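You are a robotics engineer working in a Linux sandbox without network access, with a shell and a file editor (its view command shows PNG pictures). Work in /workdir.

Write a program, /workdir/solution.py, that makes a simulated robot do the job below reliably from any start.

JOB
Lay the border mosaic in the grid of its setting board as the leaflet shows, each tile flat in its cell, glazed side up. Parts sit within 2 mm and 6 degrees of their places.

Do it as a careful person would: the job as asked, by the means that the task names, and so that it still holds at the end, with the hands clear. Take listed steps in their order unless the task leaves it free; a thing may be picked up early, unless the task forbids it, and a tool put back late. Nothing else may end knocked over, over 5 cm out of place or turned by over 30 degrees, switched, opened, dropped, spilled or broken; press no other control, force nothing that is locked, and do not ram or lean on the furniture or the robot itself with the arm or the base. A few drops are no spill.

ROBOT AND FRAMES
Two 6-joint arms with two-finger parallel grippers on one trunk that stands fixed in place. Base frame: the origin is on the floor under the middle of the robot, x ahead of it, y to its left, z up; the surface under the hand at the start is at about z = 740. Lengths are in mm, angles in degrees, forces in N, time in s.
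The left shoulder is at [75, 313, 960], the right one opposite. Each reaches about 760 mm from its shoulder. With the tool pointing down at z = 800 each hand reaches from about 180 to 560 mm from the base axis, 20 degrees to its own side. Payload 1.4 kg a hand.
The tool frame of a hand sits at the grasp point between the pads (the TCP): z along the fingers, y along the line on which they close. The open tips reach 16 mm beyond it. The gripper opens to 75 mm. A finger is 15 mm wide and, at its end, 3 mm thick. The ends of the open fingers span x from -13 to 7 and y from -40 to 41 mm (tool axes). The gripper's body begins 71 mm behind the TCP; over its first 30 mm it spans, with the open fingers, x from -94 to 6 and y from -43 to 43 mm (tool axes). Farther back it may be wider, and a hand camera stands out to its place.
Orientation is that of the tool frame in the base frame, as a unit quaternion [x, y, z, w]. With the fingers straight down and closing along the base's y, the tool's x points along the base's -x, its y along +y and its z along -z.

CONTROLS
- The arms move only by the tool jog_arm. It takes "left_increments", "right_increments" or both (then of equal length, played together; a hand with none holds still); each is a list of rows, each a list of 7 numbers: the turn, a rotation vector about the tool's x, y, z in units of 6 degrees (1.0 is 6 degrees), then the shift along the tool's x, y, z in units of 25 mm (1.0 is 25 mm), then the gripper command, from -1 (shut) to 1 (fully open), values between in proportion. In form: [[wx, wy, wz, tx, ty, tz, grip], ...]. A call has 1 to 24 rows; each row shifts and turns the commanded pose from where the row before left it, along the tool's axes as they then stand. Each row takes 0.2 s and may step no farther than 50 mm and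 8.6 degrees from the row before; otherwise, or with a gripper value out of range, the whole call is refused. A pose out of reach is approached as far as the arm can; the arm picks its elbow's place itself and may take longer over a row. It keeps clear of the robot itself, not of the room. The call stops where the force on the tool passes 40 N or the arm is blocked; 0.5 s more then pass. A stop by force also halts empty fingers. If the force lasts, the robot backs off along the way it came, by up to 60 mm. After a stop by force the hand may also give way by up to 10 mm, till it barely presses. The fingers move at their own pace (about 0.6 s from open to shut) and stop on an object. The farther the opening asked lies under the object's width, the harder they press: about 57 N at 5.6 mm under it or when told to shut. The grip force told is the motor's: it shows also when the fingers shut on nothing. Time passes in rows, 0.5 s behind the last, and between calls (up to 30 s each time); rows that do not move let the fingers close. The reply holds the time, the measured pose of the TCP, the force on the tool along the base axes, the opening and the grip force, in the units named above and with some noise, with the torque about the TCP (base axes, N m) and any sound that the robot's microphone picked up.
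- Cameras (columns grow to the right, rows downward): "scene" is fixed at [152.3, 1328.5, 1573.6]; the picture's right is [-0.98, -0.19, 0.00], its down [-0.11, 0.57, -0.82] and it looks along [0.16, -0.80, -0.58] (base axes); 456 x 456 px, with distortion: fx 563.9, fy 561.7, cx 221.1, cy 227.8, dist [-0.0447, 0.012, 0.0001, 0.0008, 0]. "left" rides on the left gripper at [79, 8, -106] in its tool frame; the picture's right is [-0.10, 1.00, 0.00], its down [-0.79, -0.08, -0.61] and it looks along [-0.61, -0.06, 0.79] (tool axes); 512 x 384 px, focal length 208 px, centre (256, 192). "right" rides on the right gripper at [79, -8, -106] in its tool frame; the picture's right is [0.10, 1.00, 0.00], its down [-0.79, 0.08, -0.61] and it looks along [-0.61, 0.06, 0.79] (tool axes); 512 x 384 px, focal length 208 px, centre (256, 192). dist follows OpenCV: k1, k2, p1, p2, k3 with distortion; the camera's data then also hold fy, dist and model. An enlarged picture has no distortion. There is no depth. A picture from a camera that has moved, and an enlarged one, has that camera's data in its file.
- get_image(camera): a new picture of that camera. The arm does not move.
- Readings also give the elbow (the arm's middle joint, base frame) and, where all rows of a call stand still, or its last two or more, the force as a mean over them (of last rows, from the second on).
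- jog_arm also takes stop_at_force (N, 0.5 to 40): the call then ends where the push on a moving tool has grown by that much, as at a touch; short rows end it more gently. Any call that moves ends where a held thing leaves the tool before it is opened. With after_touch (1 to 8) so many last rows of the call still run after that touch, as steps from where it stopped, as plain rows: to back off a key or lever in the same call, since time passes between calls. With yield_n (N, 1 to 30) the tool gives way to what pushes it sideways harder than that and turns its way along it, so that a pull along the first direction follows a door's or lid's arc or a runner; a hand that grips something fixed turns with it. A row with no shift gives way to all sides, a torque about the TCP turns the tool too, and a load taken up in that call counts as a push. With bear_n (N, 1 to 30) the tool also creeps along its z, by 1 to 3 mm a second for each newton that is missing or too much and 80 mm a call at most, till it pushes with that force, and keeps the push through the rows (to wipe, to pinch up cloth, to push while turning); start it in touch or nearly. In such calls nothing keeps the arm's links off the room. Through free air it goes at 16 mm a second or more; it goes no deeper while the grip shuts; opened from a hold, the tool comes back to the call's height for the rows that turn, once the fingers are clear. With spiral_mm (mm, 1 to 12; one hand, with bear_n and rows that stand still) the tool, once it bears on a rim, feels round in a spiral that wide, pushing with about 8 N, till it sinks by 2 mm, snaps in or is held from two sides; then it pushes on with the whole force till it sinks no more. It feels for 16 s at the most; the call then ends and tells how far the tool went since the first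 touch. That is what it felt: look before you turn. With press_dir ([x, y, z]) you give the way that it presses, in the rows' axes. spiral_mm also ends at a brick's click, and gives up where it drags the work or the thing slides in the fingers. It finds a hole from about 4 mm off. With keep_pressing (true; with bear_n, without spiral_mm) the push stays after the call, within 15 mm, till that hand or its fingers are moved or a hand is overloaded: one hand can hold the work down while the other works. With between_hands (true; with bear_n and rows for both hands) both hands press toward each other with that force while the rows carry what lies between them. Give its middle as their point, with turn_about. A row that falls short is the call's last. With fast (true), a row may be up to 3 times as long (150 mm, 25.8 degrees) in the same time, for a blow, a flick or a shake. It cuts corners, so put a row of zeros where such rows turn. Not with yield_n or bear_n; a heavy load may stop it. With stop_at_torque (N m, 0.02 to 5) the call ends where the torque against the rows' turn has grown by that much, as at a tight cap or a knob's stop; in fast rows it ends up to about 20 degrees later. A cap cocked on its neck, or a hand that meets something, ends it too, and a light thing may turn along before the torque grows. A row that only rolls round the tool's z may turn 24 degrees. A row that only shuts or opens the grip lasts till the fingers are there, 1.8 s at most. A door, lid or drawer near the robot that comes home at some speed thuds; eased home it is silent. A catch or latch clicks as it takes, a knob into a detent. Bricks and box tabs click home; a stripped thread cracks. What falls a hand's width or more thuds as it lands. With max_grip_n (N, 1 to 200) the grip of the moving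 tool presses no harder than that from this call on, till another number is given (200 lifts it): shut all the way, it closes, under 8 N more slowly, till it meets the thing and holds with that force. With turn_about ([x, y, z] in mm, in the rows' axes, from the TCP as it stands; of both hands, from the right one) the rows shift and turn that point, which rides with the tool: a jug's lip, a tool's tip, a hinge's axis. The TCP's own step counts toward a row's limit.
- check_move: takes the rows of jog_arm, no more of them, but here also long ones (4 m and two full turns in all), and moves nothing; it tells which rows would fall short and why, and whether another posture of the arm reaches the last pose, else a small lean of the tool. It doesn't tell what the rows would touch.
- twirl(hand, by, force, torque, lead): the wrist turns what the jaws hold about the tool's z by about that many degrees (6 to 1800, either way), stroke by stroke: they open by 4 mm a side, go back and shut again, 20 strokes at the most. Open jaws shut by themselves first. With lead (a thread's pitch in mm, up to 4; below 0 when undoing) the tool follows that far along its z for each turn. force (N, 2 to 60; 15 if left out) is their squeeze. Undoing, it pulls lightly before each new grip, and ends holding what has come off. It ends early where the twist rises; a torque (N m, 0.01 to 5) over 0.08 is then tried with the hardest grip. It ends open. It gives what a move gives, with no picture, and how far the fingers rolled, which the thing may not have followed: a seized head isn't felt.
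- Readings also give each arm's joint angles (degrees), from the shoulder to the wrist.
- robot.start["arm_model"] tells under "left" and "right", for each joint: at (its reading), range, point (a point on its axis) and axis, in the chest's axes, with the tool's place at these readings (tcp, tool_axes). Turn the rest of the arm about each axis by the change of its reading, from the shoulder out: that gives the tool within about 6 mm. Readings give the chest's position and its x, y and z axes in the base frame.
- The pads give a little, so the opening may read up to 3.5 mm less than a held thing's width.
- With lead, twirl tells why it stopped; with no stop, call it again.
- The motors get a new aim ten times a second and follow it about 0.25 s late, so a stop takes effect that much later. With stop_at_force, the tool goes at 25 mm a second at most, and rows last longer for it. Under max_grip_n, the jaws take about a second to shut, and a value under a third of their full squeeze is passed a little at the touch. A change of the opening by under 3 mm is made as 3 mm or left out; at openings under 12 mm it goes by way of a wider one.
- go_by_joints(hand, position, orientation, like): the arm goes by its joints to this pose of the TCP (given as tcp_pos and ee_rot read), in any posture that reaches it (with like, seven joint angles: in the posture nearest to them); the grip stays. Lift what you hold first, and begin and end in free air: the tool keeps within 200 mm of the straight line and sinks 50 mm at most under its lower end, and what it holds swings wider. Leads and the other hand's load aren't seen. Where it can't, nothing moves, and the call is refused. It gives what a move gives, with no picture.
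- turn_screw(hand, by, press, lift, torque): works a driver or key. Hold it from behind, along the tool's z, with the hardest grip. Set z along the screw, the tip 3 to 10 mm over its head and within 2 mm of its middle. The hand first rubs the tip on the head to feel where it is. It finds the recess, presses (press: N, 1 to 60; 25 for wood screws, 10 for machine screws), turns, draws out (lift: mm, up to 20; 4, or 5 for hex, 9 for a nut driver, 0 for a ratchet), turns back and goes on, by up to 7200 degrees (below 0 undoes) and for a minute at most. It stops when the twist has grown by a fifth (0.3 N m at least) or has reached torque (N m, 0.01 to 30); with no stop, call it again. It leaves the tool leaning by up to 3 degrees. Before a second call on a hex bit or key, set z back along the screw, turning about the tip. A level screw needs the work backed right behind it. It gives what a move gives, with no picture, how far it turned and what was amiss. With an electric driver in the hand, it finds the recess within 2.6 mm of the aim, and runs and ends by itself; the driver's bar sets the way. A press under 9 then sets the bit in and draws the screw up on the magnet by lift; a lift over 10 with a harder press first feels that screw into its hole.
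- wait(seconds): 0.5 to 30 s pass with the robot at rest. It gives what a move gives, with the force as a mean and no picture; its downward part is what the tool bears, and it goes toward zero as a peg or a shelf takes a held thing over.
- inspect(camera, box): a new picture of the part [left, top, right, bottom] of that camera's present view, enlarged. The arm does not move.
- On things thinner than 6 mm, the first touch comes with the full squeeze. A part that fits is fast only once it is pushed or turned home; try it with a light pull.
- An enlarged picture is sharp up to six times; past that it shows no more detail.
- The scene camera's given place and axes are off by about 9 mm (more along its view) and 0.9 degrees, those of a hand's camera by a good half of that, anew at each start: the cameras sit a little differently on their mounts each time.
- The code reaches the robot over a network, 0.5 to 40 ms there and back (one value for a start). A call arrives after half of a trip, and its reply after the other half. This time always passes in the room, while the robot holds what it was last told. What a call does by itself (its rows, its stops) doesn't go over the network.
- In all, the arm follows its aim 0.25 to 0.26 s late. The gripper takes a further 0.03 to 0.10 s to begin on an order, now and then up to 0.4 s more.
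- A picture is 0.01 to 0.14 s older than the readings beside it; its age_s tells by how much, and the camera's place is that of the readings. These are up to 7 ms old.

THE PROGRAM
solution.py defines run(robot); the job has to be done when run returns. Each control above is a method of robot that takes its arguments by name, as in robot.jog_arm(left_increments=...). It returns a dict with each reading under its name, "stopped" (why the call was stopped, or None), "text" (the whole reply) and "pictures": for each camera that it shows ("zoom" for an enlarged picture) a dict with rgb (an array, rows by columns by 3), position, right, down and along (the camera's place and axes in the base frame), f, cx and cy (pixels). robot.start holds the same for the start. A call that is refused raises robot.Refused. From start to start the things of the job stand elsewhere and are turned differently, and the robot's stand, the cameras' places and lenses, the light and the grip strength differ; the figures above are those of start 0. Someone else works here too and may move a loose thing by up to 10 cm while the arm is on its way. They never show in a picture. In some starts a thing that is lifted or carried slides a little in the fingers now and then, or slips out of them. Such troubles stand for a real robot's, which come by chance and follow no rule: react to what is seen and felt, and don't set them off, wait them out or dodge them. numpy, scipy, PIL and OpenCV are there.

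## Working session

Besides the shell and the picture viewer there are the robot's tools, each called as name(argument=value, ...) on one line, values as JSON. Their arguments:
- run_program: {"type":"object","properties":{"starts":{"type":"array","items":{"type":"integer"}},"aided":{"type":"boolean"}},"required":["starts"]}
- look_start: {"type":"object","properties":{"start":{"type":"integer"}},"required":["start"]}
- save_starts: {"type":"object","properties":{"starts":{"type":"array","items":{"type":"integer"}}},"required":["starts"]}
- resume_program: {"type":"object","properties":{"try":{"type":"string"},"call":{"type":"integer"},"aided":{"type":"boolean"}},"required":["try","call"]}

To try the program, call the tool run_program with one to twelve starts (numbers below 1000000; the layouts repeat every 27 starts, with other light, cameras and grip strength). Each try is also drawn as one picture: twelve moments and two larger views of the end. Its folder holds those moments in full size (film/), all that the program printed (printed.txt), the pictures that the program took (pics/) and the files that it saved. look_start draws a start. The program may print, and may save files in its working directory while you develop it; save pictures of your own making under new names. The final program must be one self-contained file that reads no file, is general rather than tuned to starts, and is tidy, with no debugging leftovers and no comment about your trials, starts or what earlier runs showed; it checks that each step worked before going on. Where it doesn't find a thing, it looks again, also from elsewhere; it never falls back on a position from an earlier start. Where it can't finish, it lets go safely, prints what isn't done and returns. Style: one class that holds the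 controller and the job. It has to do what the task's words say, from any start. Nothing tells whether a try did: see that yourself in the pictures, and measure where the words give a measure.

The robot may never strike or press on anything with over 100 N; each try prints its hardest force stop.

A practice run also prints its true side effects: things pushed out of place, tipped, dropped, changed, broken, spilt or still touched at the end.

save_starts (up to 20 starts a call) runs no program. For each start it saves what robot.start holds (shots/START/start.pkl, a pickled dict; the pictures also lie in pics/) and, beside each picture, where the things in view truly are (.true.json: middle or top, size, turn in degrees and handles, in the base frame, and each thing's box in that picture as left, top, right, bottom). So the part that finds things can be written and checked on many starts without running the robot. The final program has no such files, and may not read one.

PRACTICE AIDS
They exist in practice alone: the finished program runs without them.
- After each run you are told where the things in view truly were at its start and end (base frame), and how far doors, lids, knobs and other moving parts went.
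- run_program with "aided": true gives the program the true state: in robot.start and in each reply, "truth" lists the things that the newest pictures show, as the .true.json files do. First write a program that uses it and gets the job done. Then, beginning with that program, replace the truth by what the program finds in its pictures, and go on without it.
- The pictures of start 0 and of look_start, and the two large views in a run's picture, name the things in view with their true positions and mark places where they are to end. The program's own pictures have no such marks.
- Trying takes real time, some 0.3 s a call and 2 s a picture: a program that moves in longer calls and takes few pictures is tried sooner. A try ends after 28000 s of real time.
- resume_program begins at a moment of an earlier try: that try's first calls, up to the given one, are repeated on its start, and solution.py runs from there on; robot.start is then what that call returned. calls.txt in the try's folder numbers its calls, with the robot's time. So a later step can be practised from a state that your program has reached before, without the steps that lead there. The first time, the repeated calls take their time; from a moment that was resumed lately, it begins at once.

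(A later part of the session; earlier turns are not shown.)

```bash
cd /workdir && ls && wc -l src/*.py && cat build.sh && cat src/a_geom.py
```

```text
build.sh
dev
pics
runs
shots
solution.py
src
start0
   222 src/a_geom.py
   456 src/b_vision.py
   228 src/c_arm.py
  1141 src/d_ctrl.py
  2047 total
#!/bin/bash
cd /workdir; cat src/[a-y]_*.py dev/dbg.py "$@" > solution.py; python3 -m pyflakes solution.py 2>/dev/null; python3 -c "import solution"
"""Lays the border mosaic into the grid of its setting board.

Lengths are in mm and angles in degrees. Poses are 4 x 4 matrices. The frame of a tile sits in the
middle of its underside; that of the board in the middle of its grid, with x along it and z up.
"""
from collections import Counter
from contextlib import suppress
from itertools import groupby, product
from types import SimpleNamespace as Record

import cv2
import numpy as np
from numpy.linalg import inv, norm
from scipy.ndimage import gaussian_filter1d, map_coordinates, maximum_filter1d
from scipy.optimize import least_squares, linprog
from scipy.spatial.transform import Rotation


# ------------------------------------------------------------------------------------ geometry

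def pose(rotation=np.eye(3), position=(0, 0, 0)):
    matrix = np.eye(4)
    matrix[:3, :3], matrix[:3, 3] = rotation, np.ravel(position)
    return matrix


def shift(x=0, y=0, z=0):
    return pose(position=(x, y, z))


def turn(axis, angle):
    c, s = np.cos(np.radians(angle)), np.sin(np.radians(angle))
    i, j = {"x": (1, 2), "y": (2, 0), "z": (0, 1)}[axis]
    matrix = np.eye(4)
    matrix[i, i], matrix[i, j], matrix[j, i], matrix[j, j] = c, -s, s, c
    return matrix


def to_vector(matrix):
    """A pose as its position and rotation vector."""
    return np.r_[matrix[:3, 3], Rotation.from_matrix(matrix[:3, :3]).as_rotvec(degrees=True)]


def from_vector(vector):
    return pose(cv2.Rodrigues(np.radians(vector[3:]))[0], vector[:3])


def apply(matrix, points):
    return np.asarray(points) @ matrix[:3, :3].T + matrix[:3, 3]


def unit(vectors):
    return vectors / (norm(vectors, axis=-1, keepdims=True) + 1e-12)


def heading(vector):
    return np.degrees(np.arctan2(vector[1], vector[0]))


def slope(matrix):
    """The angle between a frame's z and the vertical."""
    return np.degrees(np.arccos(np.clip(matrix[2, 2], -1, 1)))


def level(matrix, z):
    """The frame laid flat at height z."""
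    return shift(*matrix[:2, 3], z) @ turn("z", heading(matrix[:, 0]))


def at_height(points, z):
    return np.c_[points, np.full(len(points), z)]


def outward(outline):
    """The outward normals of the sides of a counter-clockwise outline."""
    along = unit(np.roll(outline, -1, 0) - outline)
    return np.c_[along[:, 1], -along[:, 0]]


def inset(outline, margin):
    after = outward(outline)
    before = np.roll(after, 1, 0)
    return outline - margin * (before + after) / (1 + (before * after).sum(1))[:, None]


def round_about(outline, count):
    """So many points on each side of an outline."""
    return np.linspace(outline, np.roll(outline, 1, 0), count, endpoint=False).reshape(-1, 2)


def prism(outline, bottom, top):
    return np.r_[at_height(outline, bottom), at_height(outline, top)]


def rectangle(length, width):
    return np.array([[-1, -1], [1, -1], [1, 1], [-1, 1]]) * [length / 2, width / 2]


def project(view, points):
    """The pixels of points that are given in the camera's frame."""
    return view.centre + view.f * points[..., :2] / np.maximum(points[..., 2:], 1)


def backproject(view, eye, pixels, z):
    """Where the rays through these pixels meet the height z."""
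    rays = at_height((np.reshape(pixels, (-1, 2)) - view.centre) / view.f, 1) @ eye[:3, :3].T
    return eye[:3, 3] + rays * ((z - eye[2, 3]) / np.minimum(rays[:, 2], -1e-3))[:, None]


def sample(channel, pixels):
    return map_coordinates(channel, [pixels[..., 1] - 0.5, pixels[..., 0] - 0.5], order=1, mode="nearest")


def in_picture(view, pixels, margin):
    return ((pixels > margin) & (pixels < np.array(view.rgb.shape[1::-1]) - margin)).all(-1)


# ------------------------------------------------------------------------------------ the mosaic

JOINT, RIB_WIDTH, RIB_CREST, RIB_HEIGHT, BOARD_THICKNESS = 3.0, 2.0, 0.7, 4.0, 22.0
GRID, BOARD = (282.0, 97.0), (322.0, 137.0)
BISCUIT, INLAY = 2.5, 0.5  # the height of a tile's unglazed foot, and the size of a lozenge's inlay
SETTLING = 0.8  # the floor of the cells lies so far under the board's frame


def make_shape(name, colour, rings, outline, turns):
    """A tile as it lies on one of its faces: rings round its body, and the outline that it covers."""
    return Record(name=name, colour=colour, rings=rings, outline=outline, turns=turns, stripe=None,
                  height=rings[..., 2].max(), radius=norm(outline, axis=1).max(), foot=at_height(outline, 0),
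                  rim=at_height(round_about(outline, 6), 0))


def turned_over(kind, side, angle):
    """A tile rolled over one of its sides by 90 or 180 degrees; from the pose tipped it falls a quarter turn back."""
    rings = apply(turn("x", -angle) @ turn("z", 90 - heading(outward(kind.outline)[side])), kind.rings)
    low, high = rings.min((0, 1)), rings.max((0, 1))
    if angle == 90:
        rings = rings - np.r_[(low + high)[:2] / 2, low[2]]
        shape = make_shape(kind.name + " on its side", kind.colour, rings, rectangle(*(high - low)[:2]), (0,))
        shape.stripe = np.linspace(*(rings[0] + rings[1])[np.argsort(rings[0, :, 2])[-2:]] / 2, 24)[2:-2]
    else:
        rings = rings - [0, 0, low[2]]
        shape = make_shape(kind.name + " upside down", "yellow", rings, rings[0, ::-1, :2], kind.turns)
    roll = turn("x", heading([shape.height / 2, -shape.outline[:, 1].min()]) + 11)
    shape.upright, shape.tipped = kind, shift(z=-apply(roll, rings)[..., 2].min()) @ roll
    return shape


def tile_kind(name, colour, cell, side, height=11.0, bevel=0.8, turns=(0, 180)):
    """A kind of tile, from the middle lines of the ribs round its cell and a side on which it can stand."""
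    cell = np.array(cell, float)
    outline = inset(cell, JOINT / 2)
    moments = cv2.moments(outline.astype(np.float32))
    middle = np.array([moments["m10"], moments["m01"]]) / moments["m00"]
    outline = outline - middle
    rings = np.array([at_height(inset(outline, margin), z) for margin, z in
                      ((0, 0), (0, BISCUIT), (0, height - bevel), (0.3 * bevel, height - 0.3 * bevel),
                       (bevel, height))])
    kind = make_shape(name, colour, rings, outline, turns)
    kind.cell, kind.middle, kind.upright = cell - middle, middle, kind
    kind.shapes = [kind, turned_over(kind, side, 90), turned_over(kind, side, 180)]
    return kind


LOZENGE = tile_kind("lozenge", "black", [(24, 0), (0, 33.5), (-24, 0), (0, -33.5)], 0)
WHITE = tile_kind("white corner", "white", [(24, 0), (0, -33.5), (38, -33.5), (38, 0)], 2, turns=(0,))
YELLOW = tile_kind("yellow corner", "yellow", [(24, 0), (38, 0), (38, 33.5), (0, 33.5)], 1, turns=(0,))
WIDE = tile_kind("wide bar", "blue", rectangle(27, 67), 1)
NARROW = tile_kind("narrow bar", "grey", rectangle(19, 67), 1)
PENCIL = tile_kind("pencil", "black", rectangle(141, 15), 0, height=14.0, bevel=4.0)

# The leaflet's steps in their order: the kind of tile, and x, y and turn of each of its cells.
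STEPS = [(LOZENGE, [(-76, 0, 0), (65, 0, 0)]),
         (WHITE, list(product((-76, 65), [0], (0, 180)))),
         (YELLOW, list(product((-76, 65), [0], (0, 180)))),
         (WIDE, [(-127.5, 0, 0), (13.5, 0, 0)]),
         (NARROW, [(-28.5, 0, 0), (-9.5, 0, 0), (112.5, 0, 0), (131.5, 0, 0)]),
         (PENCIL, list(product((-70.5, 70.5), (-41, 41), [0])))]
KINDS = [kind for kind, _ in STEPS]


def make_cells():
    return [Record(kind=kind, pose=shift(x, y) @ turn("z", angle) @ shift(*kind.middle), tile=None,
                   seated=False, done=False, rubs=0) for kind, places in STEPS for x, y, angle in places]


def nearest_turn(kind, place, tile):
    """Of the poses in which a tile covers the same place, the one nearest to the pose tile."""
    return min((place @ turn("z", angle) for angle in kind.turns),
               key=lambda option: norm(to_vector(inv(tile) @ option)[3:]))


def perches(kind):
    """The poses, in its cell's frame, in which a tile lies with one of its sides on a rib."""
    for normal in outward(kind.outline):
        depths, facing = kind.outline @ normal, turn("z", heading(normal))
        tilt = turn("y", -np.degrees(np.arcsin(RIB_HEIGHT / np.ptp(depths))))
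        yield facing @ shift(depths.min() + 2.5, 0, -SETTLING) @ tilt @ shift(-depths.min()) @ inv(facing)


def rib_samples():
    """Points on the middle lines of the ribs, away from crossings, and the ribs' directions."""
    points, directions = [], []
    for cell in make_cells():
        corners = apply(cell.pose, at_height(cell.kind.cell, RIB_HEIGHT / 4))
        for a, b in zip(corners, np.roll(corners, -1, 0)):
            for distance in np.arange(0, norm(b - a), 0.5):
                points.append(a + unit(b - a) * distance)
                directions.append(unit(b - a))
    points, directions = np.array(points), np.array(directions)
    free, kept = np.ones(len(points), bool), []
    for i in range(len(points)):
        if free[i]:
            distance = norm(points - points[i], axis=1)
            if (abs(directions[distance < 4] @ directions[i]) > 0.99).all():
                kept.append(i)
                free &= distance > 2.4
    return points[kept], directions[kept]


RIB_POINTS, RIB_DIRECTIONS = rib_samples()
```

```bash
cd /workdir && sed -n 1,420p src/d_ctrl.py
```

```text
# ------------------------------------------------------------------------------------ the job

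TABLE_Z = 740.0
MAP_SIZE, MAP_STEP = 300, 5.0
GRIP_FORCE, RUB_FORCE, LANDING_FORCE = 30, 4, 15
ROUNDS_FOR_A_STEP = 80

# How far a tile at a cell may be from a guess at its pose.
TIGHT, LOOSE, WIDE_OPEN = [0.4, 0.4, 0.6, 0.6, 0.6, 0.8], [1.2, 1.2, 1.5, 3, 3, 2], [2.5, 2.5, 2, 4, 4, 4]


class Trouble(Exception):
    """A step didn't work out."""


class MosaicSetter:
    """Drives both arms, keeps track of the board and the tiles, and lays the mosaic."""

    def __init__(self, robot):
        self.robot = robot
        self.arms = [make_arm(robot.start, side) for side in ("left", "right")]
        self.layer = self.board = None
        self.hands, self.board_views = [], []
        self.cells = make_cells()
        self.tiles, self.lost, self.failed_picks = [], [], []
        self.bare = np.zeros((MAP_SIZE, MAP_SIZE), bool)
        self.relief = np.zeros((MAP_SIZE, MAP_SIZE))
        self.map, self.surveys, self.checked = None, 0, {}

    # -------------------------------------------------------------------------------- moving

    def take_readings(self, arm, reply):
        arm.read, arm.width = read_pose(reply, arm.side), reply[arm.side + "_width"]
        arm.push = reply[arm.side + "_contact_force"][2]
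        if arm.load and arm.width < arm.load.grasp.width - 6:
            kind, arm.load = arm.load.kind, None
            self.lost.append((kind.upright, tip_of(true_tool(arm))))
            raise Trouble(f"a {kind.name} slipped out of the fingers")

    def rest(self, arm):
        """Waits till the arm has stopped swaying."""
        for _ in range(6):
            if not arm.swaying:
                return
            before = arm.read
            self.take_readings(arm, self.robot.wait(seconds=0.5))
            arm.swaying = norm(to_vector(inv(before) @ arm.read) * [1, 1, 1, 3, 3, 3]) > 0.7

    def jog(self, arm, steps, **options):
        """Plays steps that are given in the tool's frame, and tells whether the arm could follow them."""
        for first in range(0, len(steps), 24):
            reply = self.robot.jog_arm(**rows_for(arm, steps[first:first + 24]), **options)
            arm.swaying = True
            self.take_readings(arm, reply)
            if reply["stopped"]:
                self.take_readings(arm, self.robot.wait(seconds=1.5))
                raise Trouble(f"the {arm.side} hand was stopped: {reply['stopped']}")
            if "short by" in reply["text"]:
                return False
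        return True

    def move(self, arm, *goals, stride=45, **options):
        return self.jog(arm, steps_through(arm, goals, stride, 8.4), **options)

    def settle(self, arm, goal):
        """Nudges the tool on until the fingertips are where they should be, or have landed on something."""
        for attempt in range(7):
            error = to_vector(inv(true_tool(arm)) @ goal)
            miss = norm(tip_of(goal) - tip_of(true_tool(arm)))
            if miss < 0.8 and norm(error[3:]) < 0.7 or miss < 2 and attempt > 3 or arm.push > LANDING_FORCE:
                return
            self.move(arm, true_tool(arm) @ from_vector(0.75 * error))

    def set_opening(self, arm, opening, **options):
        arm.opening = opening
        self.jog(arm, [np.eye(4)], **options)

    def raised(self, arm, tool):
        """The pose straight above this one at which the open hand and its load clear board and tiles."""
        swing = (180 - slope(tool)) / 2 if arm.load else 0
        return shift(z=max(self.carry_z + swing - apply(tool, OPEN_HAND)[:, 2].min(), 0)) @ tool

    def route(self, arm, goal):
        """Poses that lead the tool to a goal over board and tiles, and turn it only where there is room."""
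        def in_the_clear(tool):
            offset = tool[:2, 3] - arm.base[:2]
            x, y = arm.base[:2] + unit(offset) * np.clip(norm(offset), 280, 430)
            return pose(tool[:3, :3], [max(x, 290) if abs(y) < 540 else x, y, tool[2, 3]])

        start = true_tool(arm)
        first, last = self.raised(arm, start), self.raised(arm, goal)
        way, step = [start, first, in_the_clear(first), in_the_clear(last), last, goal], to_vector(inv(first) @ last)
        if norm(step[:3]) < 80 and norm(step[3:]) < 30:
            del way[2:4]
        return [b for a, b in zip(way, way[1:]) if b is goal or abs(b - a).max() > 0.01]

    def travel(self, arm, goal, tolerance=8):
        for _ in range(2):
            followed = self.move(arm, *self.route(arm, goal), stride=30 if arm.load else 45)
            if followed or norm(to_vector(inv(true_tool(arm)) @ goal)) < tolerance:
                return
        raise Trouble(f"the {arm.side} arm fell short of its goal")

    def park(self, arm):
        self.travel(arm, self.station(arm, 40, 290, 930))

    def turn_to(self, arm):
        """Gets the other arm out of this arm's way."""
        for other in self.arms:
            if other is not arm and norm(other.read[:3, 3] - self.station(other, 40, 290, 930)[:3, 3]) > 60:
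                self.park(other)

    def go_to(self, arm, goal, tolerance=8):
        """Takes the open hand to a pose from which it is to look, and tells whether it got there."""
        try:
            self.turn_to(arm)
            arm.opening = FULL_OPENING
            self.travel(arm, goal, tolerance)
        except Trouble as trouble:
            print(f"Looking from elsewhere, as {trouble}.")
            return False
        return True

    @property
    def table_z(self):
        return TABLE_Z if self.board is None else self.board[2, 3] - BOARD_THICKNESS

    @property
    def carry_z(self):
        return self.table_z + BOARD_THICKNESS + 32

    def station(self, arm, bearing, radius, z, lean=0):
        """A pose that faces away from the arm's foot; bearings count towards the arm's own side."""
        bearing *= np.sign(arm.base[1])
        return hand_pose([*apply(turn("z", bearing), [radius, 0, 0])[:2] + arm.base[:2], z], bearing, lean)

    # -------------------------------------------------------------------------------- looking

    def snap(self, arm, points=None):
        """A picture from the hand's camera, enlarged round some points in the room if these are given."""
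        self.rest(arm)
        if points is None:
            picture = self.robot.get_image(camera=arm.side)["pictures"][arm.side]
        else:
            lens = self.robot.start["pictures"][arm.side]
            size = np.array(lens["rgb"].shape[1::-1])
            whole = Record(f=lens["f"], centre=np.array([lens["cx"], lens["cy"]]))
            pixels = np.clip(project(whole, apply(inv(true_tool(arm) @ true_mount(arm)), points)), 0, size)
            half = size / 2 * np.clip((np.ptp(pixels, axis=0) / size).max(), 1 / 6, 0.9)
            middle = np.clip((pixels.min(0) + pixels.max(0)) / 2, half, size - half)
            box = np.r_[middle - half, middle + half].round().tolist()
            picture = self.robot.inspect(camera=arm.side, box=box)["pictures"]["zoom"]
        view = Record(arm=arm, rgb=picture["rgb"].astype(np.float32), f=picture["f"], width=arm.width,
                      centre=np.array([picture["cx"], picture["cy"]]), read=camera_pose(picture) @ inv(arm.mount))
        view.eye = true_tool(arm, view.read) @ true_mount(arm)
        view.blocked = gripper_mask(view, 2 if points is None else 0.5) | silhouette(view, TRUNK_POINTS)
        return view

    def close_up(self, arm, kind, tile, margin):
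        """An enlarged picture of a tile with a margin, without what reaches far behind the fingers."""
        self.rest(arm)
        points = apply(inv(true_tool(arm)) @ tile, prism(inset(kind.outline, -margin), 0, kind.height))
        return self.snap(arm, apply(true_tool(arm), np.maximum(points, [-25 - margin, -np.inf, -np.inf])))

    def calibrate(self):
        """Fits the board's pose and the errors of joints and cameras to all views of the board."""
        def misses(x):
            self.board = shift(*x[:3]) @ turn("z", x[3])
            left, right = x[4:].reshape(2, -1)
            parts = [[(x[2] - TABLE_Z - BOARD_THICKNESS) / 4], (left - right)[12:] / 0.3]
            for arm, errors in zip(self.arms, (left, right)):
                arm.errors = errors
                parts.append((errors - USUAL_ERRORS) / ERROR_SIZES)
                for point, ray in arm.finger_marks:
                    local = apply(inv(true_mount(arm)), point)
                    parts.append((local[:2] - ray * local[2]) / 0.1)
            for view, seen in self.board_views:
                tool = self.board @ inv(seen) @ inv(true_mount(view.arm))
                parts.append(to_vector(inv(true_tool(view.arm, view.read)) @ tool) / [1, 1, 0.6, 0.2, 0.2, 0.2])
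            return np.concatenate(parts)

        guess = np.r_[self.board[:3, 3], heading(self.board[:, 0]), self.arms[0].errors, self.arms[1].errors]
        misses(least_squares(misses, guess, max_nfev=8).x)

    def learn_from(self, view, reach):
        """Calibrates with a whole picture if it shows enough of the grid, and tells whether it does."""
        fit = search_ribs(view, inv(view.eye) @ self.board, reach)
        if not fit or fit.matched < 200 or fit.share < 0.6:
            return False
        self.board_views.append((view, fit.pose))
        self.calibrate()
        view.eye = true_tool(view.arm, view.read) @ true_mount(view.arm)
        return True

    def find_board(self):
        """Looks round with each hand until one of them has seen the whole grid."""
        for bearings, arm in product([(-15, 35), (-55, 85)], self.arms):
            for bearing in bearings:
                if self.go_to(arm, self.station(arm, bearing, 300, 940, 5)) and self.close_in_on_board(self.snap(arm)):
                    return
        raise Trouble("the setting board wasn't found")

    def close_in_on_board(self, view):
        z = TABLE_Z + BOARD_THICKNESS
        for lean in (0, 0, -15, -30, -40, 15):
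            points = backproject(view, view.eye, grid_pixels(view), z)[:, :2]
            if len(points) < 150:
                return False
            middle, size, angle = cv2.minAreaRect(points.astype(np.float32))
            arm = min(self.arms, key=lambda arm: norm(arm.base[:2] - middle))
            bearing, distance = heading(middle - arm.base[:2]), norm(middle - arm.base[:2])
            yaw = bearing + (angle + 90 * (size[0] > size[1]) - bearing + 90) % 180 - 90
            goal = hand_pose([*middle, z], yaw, lean + max(distance - 350, 0) / 4) @ shift(15, 0, -165)
            if joint_room(arm, goal) < 0 or not self.clear_of_trunk(arm, goal) or not self.go_to(arm, goal):
                continue
            view = self.snap(arm)
            fit = find_grid(view, view.eye, z)
            if fit:
                self.layer = arm
                self.board = level(view.eye @ fit.pose, z)
                self.board_views.append((view, fit.pose))
                self.calibrate()
                return True
        return False

    def measure_fingers(self, arm, earlier):
        """Finds the open fingertips in the hand's camera; two pictures have to agree on them."""
        view = self.snap(arm, apply(true_tool(arm), [[0, -52, 10], [0, 52, 10]]))
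        points = [np.array([5.3, side * (arm.width / 2 + 1.6), 14.7]) for side in (-1, 1)]
        pixels = [finger_apex(view, project(view, apply(inv(arm.mount), point)), 0.1 * view.f) for point in points]
        if all(pixel is not None for pixel in pixels):
            rays = (np.array(pixels) - view.centre) / view.f
            for other in earlier:
                if abs(rays - other).max() < 0.002:
                    arm.finger_marks = list(zip(points, (rays + other) / 2))
            earlier.append(rays)

    def learn_arm(self, arm, count):
        """Looks at the board in several postures, to learn how far the arm's readings are off."""
        self.turn_to(arm)
        offset = self.board[:2, 3] - arm.base[:2]
        fingers, taken = [], 0
        for yaw, lean, aside, height in [(0, 15, 0, 110), (35, 5, 0, 90), (80, 0, -40, 60), (60, 25, 40, 80),
                                         (0, 0, 60, 50), (-40, 25, -50, 80), (-80, 0, 30, 60), (0, 0, -60, 50),
                                         (-20, 30, 0, 120), (20, 30, 0, 70)]:
            if taken >= count and arm.finger_marks:
                break
            for back in range(0, 400, 20):
                tip = self.board[:3, 3] + apply(turn("z", heading(offset)), [-back, aside, height + back / 5])
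                facing = heading(offset) + yaw * max(1 - back / 400, 0)
                goal = hand_pose(tip + apply(turn("z", facing), [35 - lean, 0, 0]), facing, lean)
                if joint_room(arm, goal) > 8 and norm(tip_of(goal)[:2] - arm.base[:2]) < 480:
                    break
            if not self.can_look_from(arm, goal) or not self.go_to(arm, goal):
                continue
            if not arm.finger_marks:
                self.measure_fingers(arm, fingers)
            view = self.snap(arm)
            taken += self.learn_from(view, 10 if taken > 1 else 30)
        if taken > 1 and arm.finger_marks:
            arm.table_colour = table_colour(view.rgb, gripper_mask(view, 0))
            self.hands.append(arm)

    # -------------------------------------------------------------------------------- the table

    def map_cells(self, points):
        return tuple(np.clip(apply(inv(self.map), points)[:, 1::-1] / MAP_STEP + 0.5, 0, MAP_SIZE - 1).astype(int).T)

    def board_pixels(self, view, margin, bottom=-BOARD_THICKNESS, top=0):
        outline = round_about(inset(rectangle(*BOARD), -margin), 12)
        return silhouette(view, apply(self.board, prism(outline, bottom, top)))

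    def known_tiles(self, but=None):
        """The kinds and poses in the room of all laid and loose tiles but one."""
        laid = [(cell.kind, self.board @ cell.tile) for cell in self.cells if cell.tile is not None and cell is not but]
        return laid + [(tile.kind, tile.pose) for tile in self.tiles if tile is not but]

    def surfaces(self, view):
        board = self.board_pixels(view, 0, 0)
        faces = {"board": board.copy()}
        for kind, place in self.known_tiles():
            faces["board"] &= ~cover(view, kind, place, 2)
        for cell in self.cells:
            if cell.tile is not None and cell.kind.colour in GAUGES:
                top = at_height(inset(cell.kind.outline, 3), cell.kind.height)
                face = silhouette(view, apply(self.board @ cell.tile, top))
                faces[cell.kind.colour] = faces.get(cell.kind.colour, False) | face
        return classify(view, board, faces)

    def forget(self, tile):
        self.tiles = [other for other in self.tiles if other is not tile]

    def lose(self, tile):
        """Notes that a tile has to be searched for round the place where it was."""
        self.forget(tile)
        self.lost.append((tile.kind.upright, tile.pose[:3, 3]))

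    def observe(self, view):
        """Updates the loose tiles and the map of the table from a whole picture.

        A tile's range is the distance from which it was seen; a stray, measured from close by, has none.
        """
        def rivals(tile, new):
            return overlap(tile, new) > 100 or tile.kind is new.kind and norm(tile.pose[:2, 3] - new.pose[:2, 3]) < 25

        def outdated(tile):
            if share_in_view(view, tile) < 1 or norm(tile.pose[:3, 3] - view.eye[:3, 3]) > min(1.1 * tile.range, 400):
                return False
            body = cover(view, tile.kind, tile.pose, 0)
            return masks["table"][body].mean() > 0.5 or any(rivals(tile, new) for new in found)

        masks = self.surfaces(view)
        found = find_tiles(view, masks, self.board_pixels(view, 4), self.table_z)
        self.tiles = [tile for tile in self.tiles if not outdated(tile)]
        earlier, known = self.tiles[:], masks["table"].copy()
        for new in found:
            known |= cover(view, new.kind, new.pose, 6)
            others = [tile for tile in earlier if rivals(tile, new)]
            if all(tile.range > 1.05 * new.range for tile in others):
                for tile in others:
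                    self.forget(tile)
                self.tiles.append(new)
        self.bare |= from_above(view, known, self.map, self.bare.shape, MAP_STEP) > 0.9
        self.raise_relief()
        note("observe", view=view, found=[(t.kind.name, t.pose, t.score, t.colour) for t in found])  # debug

    def raise_relief(self):
        """Whatever hides the table behind the board is taken for a steep slope, as the leaflet is."""
        bare = cv2.morphologyEx(self.bare.astype(np.uint8), cv2.MORPH_CLOSE, np.ones((13, 13)))
        first = MAP_SIZE // 2 + int((BOARD[1] / 2 + 15) / MAP_STEP)
        columns = np.arange(first, MAP_SIZE)
        last_bare = np.maximum.accumulate(np.where(bare[:, first:], columns, 0), axis=1)
        self.relief[:, first:] = np.where(last_bare > 0, (columns - last_bare) * MAP_STEP * 1.8, 0)
        self.relief = cv2.dilate(self.relief, np.ones((7, 3)))

    def survey(self, enough):
        """Looks over the table with both hands until enough() holds; each survey looks from other places."""
        offset = (0, -20, 10, -10)[self.surveys % 4]
        near, far = (300 + 2 * offset, 940, 0), (430, 930, 22)
        self.surveys += 1
        for arm in sorted(self.hands, key=lambda arm: norm(arm.read[:2, 3] - self.board[:2, 3])):
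            for bearing, ring in [(-45, near), (-45, far), (-5, far), (-5, near), (35, near), (35, far),
                                  (75, far), (75, near), (115, near), (115, far)]:
                goal = self.station(arm, bearing + offset, *ring)
                if enough():
                    return
                near_board = norm(apply(goal, [0, 0, 220])[:2] - self.board[:2, 3]) < 680
                if near_board and self.clear_of_trunk(arm, goal) and self.go_to(arm, goal):
                    view = self.snap(arm)
                    if self.surveys == 1:
                        self.learn_from(view, 14)
                    self.observe(view)

    def floor(self, points, margin, but=None):
        """The height of what lies under points or within margin of that."""
        floor = self.table_z + self.relief[self.map_cells(points)]
        things = [(rectangle(*BOARD), self.board, 0), (rectangle(*GRID), self.board, RIB_HEIGHT)]
        for outline, frame, height in things + [(kind.outline, at, kind.height) for kind, at in self.known_tiles(but)]:
            if norm(frame[:2, 3] - points[0, :2]) < 150 + abs(outline).max():
                over = outside(outline, frame, points) < margin
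                floor[over] = np.maximum(floor[over], frame[2, 3] + height)
        return floor

    def clearance(self, points, margin, but=None):
        """The least height of points over the floor; it is far below zero where they are in the trunk."""
        return -100 if in_trunk(points).any() else (points[:, 2] - self.floor(points, margin, but)).min()

    def look_from(self, arm, point, yaw, distance):
        """Takes the open hand to a distance from a point, facing about this way; tells whether it could.

        A hand that has to lean far is rolled, since glaze loses its colour in a grazing view.
        """
        leans, facings = (0, 10, -15, 20, -30, 30, -40, 40, 50), (yaw, heading(point - arm.base))
        for lean, facing, roll in product(leans, facings, (90, -90)):
            goal = hand_pose(point, facing, lean) @ turn("z", roll * (lean > 20)) @ shift(-12, 0, -distance)
            sight = np.linspace(point + [0, 0, 30], apply(goal, arm.mount[:3, 3]), 12)
            if self.clearance(sight, 0) > -20 and self.can_look_from(arm, goal):
                return self.go_to(arm, goal, 50)
        return False

    # -------------------------------------------------------------------------------- strays

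    def match_near(self, view, masks, kind, near, reach, but=None):
        """The flat pose near a point in which a tile best explains what the known things don't."""
        on_board = self.board_pixels(view, 3)
        expected = masks["table"] | on_board & (masks["board"] | masks["rib"])
        for other, place in self.known_tiles(but):
            expected |= cover(view, other, place, 2) & masks[other.colour]
        expected |= on_board & ~self.board_pixels(view, -3, 0, PENCIL.height) & masks["black"]
        evidence = np.where(masks[kind.colour], ~expected, np.where(expected, -1, 0.5)) * (view.blocked == 0)
        return match_tile(view, evidence, masks[kind.colour] & ~expected, kind, near, reach)

    def resting(self, kind, place):
        """The pose in which a tile comes to rest on what lies under this place."""
        points = np.concatenate([round_about(kind.outline, 24) * share for share in (0.85, 0.5, 0.2)])
        floor = self.floor(apply(place, at_height(points, 0)), 0)
        z, *slopes = linprog([1, 0, 0], -np.c_[np.ones(len(points)), points], -floor, bounds=(None, None)).x
        pitch, roll = np.degrees(np.arctan(slopes))
        return level(place, z) @ turn("y", -pitch) @ turn("x", roll)

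    def match_stray(self, view, masks, kind, near, reach):
        """Like match_near, for a tile that may lie on other things, and so nearer to the camera."""
        for limit in (reach, 8, 8):
            match = self.match_near(view, masks, kind, near, limit)
            ray = apply(match.pose, [0, 0, kind.height]) - view.eye[:3, 3]
            near = match.pose[:3, 3] + ray * (self.resting(kind, match.pose)[2, 3] - near[2]) / ray[2]
        match.score -= self.relief[self.map_cells(near[None])][0] > 30
        return match

    def identify(self, view, kind, near):
        """Which way up a tile lies near a point, and its exact pose."""
        masks, fits = self.surfaces(view), []
        for shape in kind.shapes:
            match = self.match_stray(view, masks, shape, near, 18)
            flips = (0,) if shape.stripe is None else (0, 180)
            for flip, prior in product(flips, (match.pose, self.resting(shape, match.pose))):
                prior = prior @ turn("z", flip)
                spread = errors_in_view(view, prior, 1.5, 3, 3)
                fit = fit_tile([view], shape, prior, spread, 25, self.known_tiles())
```

```bash
cd /workdir && sed -n 420,790p src/d_ctrl.py
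```

```text
                fit = fit_tile([view], shape, prior, spread, 25, self.known_tiles())
                tile = Record(kind=shape, pose=fit.pose, range=0)
                afloat = abs(fit.pose[2, 3] - self.resting(shape, fit.pose)[2, 3])
                tile.merit = (fit.score + 0.5 * match.score + 0.8 * min(match.colour, 0.45)
                              + stripe_merit(view, masks, shape, fit.pose)
                              - max(afloat - 6, 0) / 20 - max(0.6 - share_in_view(view, tile), 0))
                fits.append(tile)
                log("      hypo", shape.name, flip, float(match.score), float(match.colour), float(fit.score), float(afloat), float(tile.merit), to_vector(inv(level(prior, self.table_z)) @ fit.pose))  # debug
        return max(fits, key=lambda tile: tile.merit)

    def search(self, kind, point):
        """Finds a tile that has fallen or tumbled round a point; if it is nearly in a cell, it stays there."""
        ruled_out = []
        for x, y in ((0, 0), (75, 75), (-75, -75), (75, -75), (-75, 75)):
            spot = np.array([point[0] + x, point[1] + y, self.table_z])
            near_board = outside(rectangle(*BOARD), self.board, spot) < 120
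            arm = self.layer if near_board or norm(spot - self.layer.base) < 540 else self.nearest_hand(spot)
            if not self.look_from(arm, spot, heading(spot - arm.base), 140):
                continue
            view = self.snap(arm)
            for match in ruled_out:
                view.blocked |= cover(view, match.kind, match.pose, 2)
            masks = self.surfaces(view)
            match = max((self.match_stray(view, masks, shape, spot + [0, 0, rise], 120) for shape, rise
                         in product(kind.shapes, (0, 29) if near_board else (0,))), key=lambda match: match.score)
            note("search", view=view, kind=kind, spot=spot, shape=match.kind, pose=match.pose, **STATE(self))  # debug
            log("SEARCH", kind.name, spot, match.kind.name, to_vector(match.pose)[[0, 1, 2, 5]], float(match.score))  # debug
            top = apply(match.pose, [0, 0, match.kind.height])
            if match.score < 0.38 or not self.look_from(arm, top, heading(top - arm.base) + 0.4 * x, 35):
                continue
            view = self.snap(arm, apply(match.pose, prism(inset(match.kind.outline, -22), 0, 10)))
            tile = self.identify(view, kind, match.pose[:3, 3])
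            note("identify", view=view, kind=kind, near=match.pose[:3, 3], shape=tile.kind, pose=tile.pose, **STATE(self))  # debug
            log("FOUND", tile.kind.name, tile.pose[:3, 3], heading(tile.pose[:, 0]), float(slope(tile.pose)), float(tile.merit))  # debug
            if tile.merit > 1.05:
                return self.take_in(tile, view.eye[:3, 3])
            if match.score < 0.75:
                ruled_out.append(match)
        raise Trouble(f"a {kind.name} has gone missing")

    def take_in(self, tile, eye):
        """Files a stray that was seen from the point eye: at a cell, or as a loose tile."""
        place = inv(self.board) @ tile.pose
        for cell in self.cells:
            if cell.kind is tile.kind and cell.tile is None:
                if overhang(cell.kind, inv(nearest_turn(cell.kind, cell.pose, place)) @ place) < 6:
                    cell.tile = place
                    return
        on_table = self.resting(tile.kind, tile.pose)[2, 3] < self.table_z + 1
        if slope(tile.pose) < (16 if on_table else 4):
            middle = tile.pose @ shift(z=tile.kind.height / 2)
            tile.pose = level(middle, middle[2, 3] - tile.kind.height / 2)
        self.ground(tile, eye, 0, 0)
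        self.tiles.append(tile)

    def ground(self, tile, eye, under, over):
        """Slides a tile that lies on the table along the ray from eye, till it is at most so far under or over it."""
        height = apply(tile.pose, tile.kind.foot)[:, 2].min() - self.table_z
        if height < 8:
            ray = tile.pose[:3, 3] - eye
            tile.pose = shift(*ray * (np.clip(height, -under, over) - height) / ray[2]) @ tile.pose

    # -------------------------------------------------------------------------------- planning

    def nearest_hand(self, point):
        return min(self.hands, key=lambda arm: norm(point - arm.base))

    def clear_of_trunk(self, arm, tool):
        """Whether the arm can come to a pose without meeting the robot's body; near it, the robot is asked."""
        x, y, _ = apply(tool, arm.wrist)
        if x > 300 or abs(y) > 580:
            return True
        key = (arm.side, *tool.round(2).ravel())
        if key not in self.checked and (x > 185 or abs(y) > 460 or tool[2, 3] > 850):
            deeper = shift(-3, 0, -3) @ tool
            reply = self.robot.check_move(**rows_for(arm, steps_through(arm, self.route(arm, deeper), 150, 30)[:24]))
            self.checked[key] = "body" not in reply["text"]
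        return self.checked.get(key, False)

    def reaches(self, arm, tool):
        """Whether the arm's joints let it work in this pose and come to it from above."""
        return joint_room(arm, tool) > 5 and joint_room(arm, shift(z=self.carry_z - tip_of(tool)[2]) @ tool) > 2

    def can_look_from(self, arm, tool):
        return (joint_room(arm, tool) > 4 and self.clearance(apply(tool, OPEN_HAND), 5) > 5
                and self.clear_of_trunk(arm, tool))

    def posture_at(self, cell, tip, turns):
        """The most upright pose, turned in one of these ways, that has the fingertips at tip and a cell in sight."""
        def hidden(tool):
            return in_trunk(np.linspace(corners, apply(tool, arm.mount[:3, 3]), 20)).any(0).sum()

        arm, corners = self.layer, apply(self.board @ cell.pose, cell.kind.foot)
        options = [hand_pose(tip, heading(-true_tool(arm)[:, 0]) + angle, lean)
                   for lean, angle in product((0, 15, -15, 30, -30, -40), turns)]
        return next((tool for tool in sorted(options, key=hidden) if self.can_look_from(arm, tool)), None)

    def opening_for(self, place, grasp, tile):
        """How far the fingers have room to open round a tile, if at all; a stray's place is known more closely."""
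        tool = place @ grasp.pose
        if self.clearance(apply(tool, grasp.opened), 4, tile) > 2:
            return grasp.opening
        return grasp.width + 7 if not tile.range and self.clearance(apply(tool, grasp.loosened), 1.5, tile) > 0 else 0

    def can_pick(self, arm, place, grasp, tile):
        tool = place @ grasp.pose
        return self.reaches(arm, tool) and self.opening_for(place, grasp, tile) and self.clear_of_trunk(arm, tool)

    def ways_to_lay(self, kind):
        """For each grasp, the free cells in which the fingers have room to let go of the tile.

        The hand leans little more than it has to, save near the trunk.
        """
        ways = []
        for grasp, cell, angle in product(GRASPS[kind.name], self.cells, kind.turns):
            if cell.kind is kind and cell.tile is None:
                target = cell.pose @ turn("z", angle)
                tool = self.board @ target @ grasp.pose
                if self.reaches(self.layer, tool) and self.clearance(apply(tool, grasp.loosened), 1.5) > -6:
                    ways.append(Record(grasp=grasp, cell=cell, target=target, tool=tool, lean=abs(grasp.lean)))
        return [way for way in ways if way.lean <= 20 or (self.board @ way.target)[0, 3] < 200
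                or way.lean <= min(other.lean for other in ways if other.cell is way.cell) + 10]

    def best_way(self, place, tile, ways):
        """The best of these ways for a tile that lies at this place."""
        if tile.kind is tile.kind.upright and norm(place[:2, 3] - self.layer.base[:2]) < 620:
            for _, group in groupby(ways, key=lambda way: id(way.grasp)):
                group = list(group)
                if self.can_pick(self.layer, place, group[0].grasp, tile):
                    for way in group:
                        if self.clear_of_trunk(self.layer, way.tool):
                            return way
        return None

    def room(self, points, but):
        """How far points on the table are from its edges, from the board and from all loose tiles but one."""
        bare = cv2.morphologyEx(self.bare.astype(np.uint8), cv2.MORPH_CLOSE, np.ones((3, 3)))
        gap = np.minimum(cv2.distanceTransform(bare, cv2.DIST_L2, 5)[self.map_cells(points)] * MAP_STEP - 8,
                         outside(rectangle(*BOARD), self.board, points) - 8)
        for other in self.tiles:
            if other is not but:
                gap = np.minimum(gap, outside(other.kind.outline, other.pose, points))
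        return gap

    def free_places(self, tile, arms, gap=15):
        """Poses on the bare table with a gap round this tile; those that these arms reach easily come first."""
        steps = np.arange(0, MAP_SIZE * MAP_STEP, 10)
        spots = apply(level(self.map, self.table_z), at_height(np.array(list(product(steps, steps))), 0))
        distances = np.array([norm(spots[:, :2] - arm.base[:2], axis=1) for arm in arms])
        effort = norm(spots - tile.pose[:3, 3], axis=1) / 4 + np.maximum(abs(distances - 340) - 80, 0).sum(0)
        good = (self.room(spots, tile) > 15 + gap) & (abs(distances - 420) < 200).all(0)
        good &= (spots[:, 0] > 260) | (abs(spots[:, 1]) > 540)
        spots, places = spots[good][np.argsort(effort[good])], []
        while len(spots) and len(places) < 500:
            options = (shift(*spots[0]) @ turn("z", heading(tile.pose[:, 0]) + angle)
                       for angle in sorted(range(-150, 181, 30), key=abs))
            places += [place for place in options if self.room(apply(place, tile.kind.rim), tile).min() > gap]
            spots = spots[norm(spots - spots[0], axis=1) > 18]
        return places

    def plan_ferry(self, tile, ways):
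        """An arm, a grasp and a place to put a tile down at, from where it can be laid, taken over or rolled."""
        def serves(place, choice):
            if choice:
                return self.best_way(place, tile, choice)
            return any(self.can_pick(self.layer, place, grasp, tile) for grasp in onward)

        grasps, upright = GRASPS[tile.kind.name], tile.kind is tile.kind.upright
        onward = grasps if upright else [grasp for grasp, _ in tipping_grasps(tile.kind)]
        picks = [(arm, grasp) for grasp, arm in product(grasps, self.hands)
                 if self.can_pick(arm, tile.pose, grasp, tile)]
        plain = [way for way in ways if way.grasp.cost < ways[0].grasp.cost + 1]
        wishes = [(15, plain), (15, ways), (8, ways)] * upright + [(8, None)] * (not serves(tile.pose, None))
        for (gap, choice), arm in product(wishes, sorted(self.hands, key=lambda arm: arm is not self.layer)):
            holds = [grasp for hand, grasp in picks if hand is arm]
            for place in self.free_places(tile, [arm, self.layer], gap) if holds else ():
                grasp = next((grasp for grasp in holds if self.can_pick(arm, place, grasp, tile)), None)
                if grasp and all(serves(place @ turn("z", error), choice) for error in (-8, 8)):
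                    return arm, grasp, place
        return None

    def plan_roll(self, tile):
        """An arm, a grasp and a pose in which to put down a tile that isn't upright, so that it tips over."""
        places = [place for place in self.free_places(tile, [self.nearest_hand(tile.pose[:3, 3])])
                  if self.room(apply(place @ shift(y=-tile.kind.height), tile.kind.rim), tile).min() > 15]
        for (grasp, tipped), arm in product(tipping_grasps(tile.kind), self.hands):
            for place in places if self.can_pick(arm, tile.pose, grasp, tile) else ():
                tool = place @ tipped @ grasp.pose
                if all(self.reaches(arm, step) and self.clearance(apply(step, grasp.loosened), 8, tile) > -3
                       and self.clear_of_trunk(arm, step) for step in (tool, shift(*-50 * tool[:2, 2]) @ tool)):
                    return arm, grasp, place @ tipped
        return None

    def plan_drag(self, tile):
        """An arm, a pose with its fingertips on a tile, and a stroke that draws it into reach and into the clear.

        Where the hand leans too far for its pads to touch the tile's top, the fingers hook over its edge,
        and they take a pencil behind its crest, or it would roll. A leaning wrist sags as it bears down,
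        so the hand is given room for that if there is any.
        """
        def cost(stroke):
            gaps = self.room((rim + np.linspace(0.2, 1, 9)[:, None, None] * stroke).reshape(-1, 3), tile)
            gaps, rolling = gaps.reshape(9, -1).min(1), abs(stroke @ tile.pose[:3, 1]) * (tile.kind is PENCIL)
            return (max(abs(norm((top + stroke - arm.base)[:2]) - 370) - 90, 0) + 0.2 * (norm(stroke) + rolling)
                    + 2 * np.maximum(3 - gaps, 0).sum() + 2 * max(20 - gaps[-1], 0))

        face = tile.pose @ shift(z=tile.kind.height)
        top, rim, points = face[:3, 3], apply(face, tile.kind.rim), gripper_points(0)
        arm = self.nearest_hand(top)
        spots = apply(face, at_height(0.6 * round_about(inset(tile.kind.outline, 4), 2), 0))
        touches = list(product([top, *spots[np.argsort(norm(spots - arm.base, axis=1))]], (0, 20, -20, 35, -35)))
        strokes = sorted((apply(turn("z", angle), [length, 0, 0]) for angle, length
                          in product(range(0, 360, 15), (40, 75, 110, 150))), key=cost)
        for (sag, margin), stroke in product(((10, 20), (0, 3)), strokes[:20]):
            hooks = list(product([rim[(unit(top - rim) @ stroke).argmax()]], (45, -45, 50, 55, 60, 65)))
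            across = unit(stroke) @ face[:3, 1] * (tile.kind is PENCIL)
            behind = -5 * across * abs(across) * face[:3, 1]
            path = [shift(*share * stroke) for share in np.linspace(0, 1, 5)]
            for (spot, lean), facing, roll in product(touches + hooks, (1, 0.5, 0), (90, -90)):
                tool, sagged = (hand_pose(spot + behind, facing * heading(top - arm.base), angle) @ turn("z", roll)
                                for angle in (lean, lean + sag * np.sign(lean)))
                if (all(self.reaches(arm, step @ tool) and self.clearance(apply(step @ tool, points), 3, tile) > 2
                        and self.clearance(apply(step @ sagged, HAND), margin, tile) > 2 for step in path)
                        and all(self.clear_of_trunk(arm, step @ tool) for step in path[::2])):
                    log("   sag", sag)  # debug
                    return arm, tool, stroke
        raise Trouble(f"a {tile.kind.name} is out of reach")

    # -------------------------------------------------------------------------------- handling

    def approach(self, arm, tile, hover):
        """Brings the tool to a pose that is given in a loose tile's frame, and finds the tile's exact place."""
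        self.turn_to(arm)
        for _ in range(3):
            self.travel(arm, tile.pose @ hover)
            if not tile.range:
                return
            view = self.close_up(arm, tile.kind, tile.pose, 18)
            match = self.match_near(view, self.surfaces(view), tile.kind, tile.pose[:3, 3], 18, tile)
            log("   match", match.pose[:2, 3] - tile.pose[:2, 3], float(match.score), float(match.colour))  # debug
            note("match", view=view, kind=tile.kind, pose=match.pose)  # debug
            if match.score < 0.5:
                self.lose(tile)
                raise Trouble(f"the {tile.kind.name} isn't where it was")
            tile.pose = nearest_turn(match.kind, match.pose, tile.pose)
            if norm(tip_of(tile.pose @ hover)[:2] - tip_of(true_tool(arm))[:2]) < 7:
                return

    def locate(self, arm, tile):
        """Measures a loose tile's pose from close by, and tells whether its edges showed well enough for that."""
        view, flat = self.close_up(arm, tile.kind, tile.pose, 6), slope(tile.pose) < 1
        spread = errors_in_view(view, tile.pose, 1.2 if tile.range else 2, 2.5, 0.3 if flat else 2)
        fit = fit_tile([view], tile.kind, tile.pose, spread, 20)
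        note("locate", view=view, kind=tile.kind, prior=tile.pose, fit=fit.pose, table=self.table_z)  # debug
        log("   locate", to_vector(inv(tile.pose) @ fit.pose), fit.score)  # debug
        if fit.score > 0.25:
            tile.pose = level(fit.pose, fit.pose[2, 3]) if flat else fit.pose
            self.ground(tile, view.eye[:3, 3], 4, 1.5)
        return fit.score > 0.25

    def pick(self, arm, tile, grasp):
        """Takes a loose tile by its sides."""
        above = shift(z=tile.kind.height + 9 - grasp.height) @ grasp.pose
        self.failed_picks.append(tile.pose[:3, 3])
        arm.opening = opening = self.opening_for(tile.pose, grasp, tile)
        self.approach(arm, tile, above)
        if not self.locate(arm, tile):
            self.lose(tile)
            raise Trouble(f"the {tile.kind.name} doesn't lie as it should")
        goal = tile.pose @ grasp.pose
        if joint_room(arm, goal) < 2:
            tile.pose, tile.range = shift(z=max(self.table_z - tile.pose[2, 3], 0)) @ tile.pose, 0
            self.failed_picks.pop()
            raise Trouble(f"the {tile.kind.name} needs another grasp")
        if opening < grasp.opening:
            self.settle(arm, tile.pose @ shift(z=-5) @ above)
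        else:
            self.move(arm, tile.pose @ above, stride=8)
        self.move(arm, goal, stride=8)
        if tile.kind.stripe is not None and tip_of(goal)[2] < self.table_z + 17:
            self.touch_down(arm)
            felt = apply(true_tool(arm), finger_corners(opening, 1)[0])[:, 2].min() - tile.pose[2, 3]
            log("   felt", float(felt))  # debug
            goal = shift(z=np.clip(felt + 0.5, -6, 6)) @ goal
            self.move(arm, shift(z=3) @ goal, stride=8)
        self.settle(arm, goal)
        if norm(tip_of(goal) - tip_of(true_tool(arm))) < 2.5:
            self.set_opening(arm, 0, max_grip_n=GRIP_FORCE)
        log("   gripped", arm.width, "of", float(grasp.width), to_vector(inv(goal) @ true_tool(arm)))  # debug
        if not -2.2 < arm.width - grasp.width < 0.4:
            self.lose(tile)
            self.let_go(arm, opening)
            raise Trouble(f"the {tile.kind.name} wasn't gripped by its sides")
        self.failed_picks.pop()
        self.forget(tile)
        held = shift(*apply(inv(true_tool(arm)), goal[:3, 3]) * [1, 0, 1]) @ inv(grasp.pose)
        arm.load = Record(kind=tile.kind, grasp=grasp, origin=tile.pose, gripped=held, pose=held)

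    def lift(self, arm):
        """Raises the fingers off what they touched, in as many steps as the soft joints take to follow."""
        clear = tip_of(true_tool(arm))[2] + 14
        for _ in range(4):
            if tip_of(true_tool(arm))[2] < clear:
                self.move(arm, shift(z=20) @ true_tool(arm), stride=10)

    def let_go(self, arm, opening, back=0):
        arm.load = None
        self.set_opening(arm, opening)
        if back:
            self.move(arm, shift(*-back * true_tool(arm)[:2, 2]) @ true_tool(arm), stride=10)
        self.lift(arm)

    def bear_down(self, arm, steps):
        self.jog(arm, steps, bear_n=RUB_FORCE, press_dir=(-true_tool(arm)[2, :3]).tolist(), keep_pressing=True)

    def touch_down(self, arm):
        """Lowers the tool till it rests on something."""
        for _ in range(4):
            before = arm.read[2, 3]
            self.bear_down(arm, [np.eye(4)] * 8)
            log("   touch", tip_of(true_tool(arm)), SPY.last[arm.side + "_contact_force"])  # debug
            if before - arm.read[2, 3] < 0.5:
                return

    def put_down(self, arm, place):
        """Sets the held tile down; one that is tilted falls flat as the fingers draw back from under it."""
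        load, tilted = arm.load, bool(slope(place) > 1)
        self.travel(arm, shift(z=18) @ place @ load.grasp.pose)
        self.move(arm, shift(z=9) @ place @ load.grasp.pose, stride=5)
        self.touch_down(arm)
        tile = Record(kind=load.kind, pose=place, range=np.inf)
        if tilted or load.kind is not load.kind.upright or place[2, 3] > self.table_z + 10:
            self.lose(tile)
        else:
            self.tiles.append(tile)
        self.let_go(arm, min(load.grasp.width + (6 if tilted else 10), FULL_OPENING), 30 * tilted)

    def rub(self, arm, stroke, stride):
        """Sets the shut fingertips down on what lies just under them and draws it along."""
        self.touch_down(arm)
        goal = tip_of(true_tool(arm)) + stroke
        for _ in range(5):
            left = (goal - tip_of(true_tool(arm))) * [1, 1, 0]
            if left @ unit(stroke) < 0.5 * stride:
                break
            steps = steps_through(arm, [shift(*left + 2 * unit(left)) @ true_tool(arm)], stride, 8)
            self.bear_down(arm, [np.eye(4)] * 2 + steps)
            log("   rub to", tip_of(true_tool(arm)), SPY.last[arm.side + "_contact_force"])  # debug
        self.lift(arm)

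    def drag(self, tile):
        """Draws a tile that can't be gripped over the table."""
        self.failed_picks.append(tile.pose[:3, 3])
        arm, tool, stroke = self.plan_drag(tile)
        log("DRAG", arm.side, 180 - slope(tool), stroke)  # debug
        touch = inv(tile.pose) @ tool
        arm.opening = 40
        self.approach(arm, tile, shift(z=30) @ touch)
        self.locate(arm, tile)
        self.set_opening(arm, 0)
        self.move(arm, shift(z=6) @ tile.pose @ touch, stride=10)
        tile.pose = shift(*stroke) @ tile.pose
        if tile.range:
            tile.range = np.inf
        else:
            self.lose(tile)
        self.rub(arm, stroke, 6)
        self.move(arm, self.raised(arm, true_tool(arm)))

    # -------------------------------------------------------------------------------- laying
```

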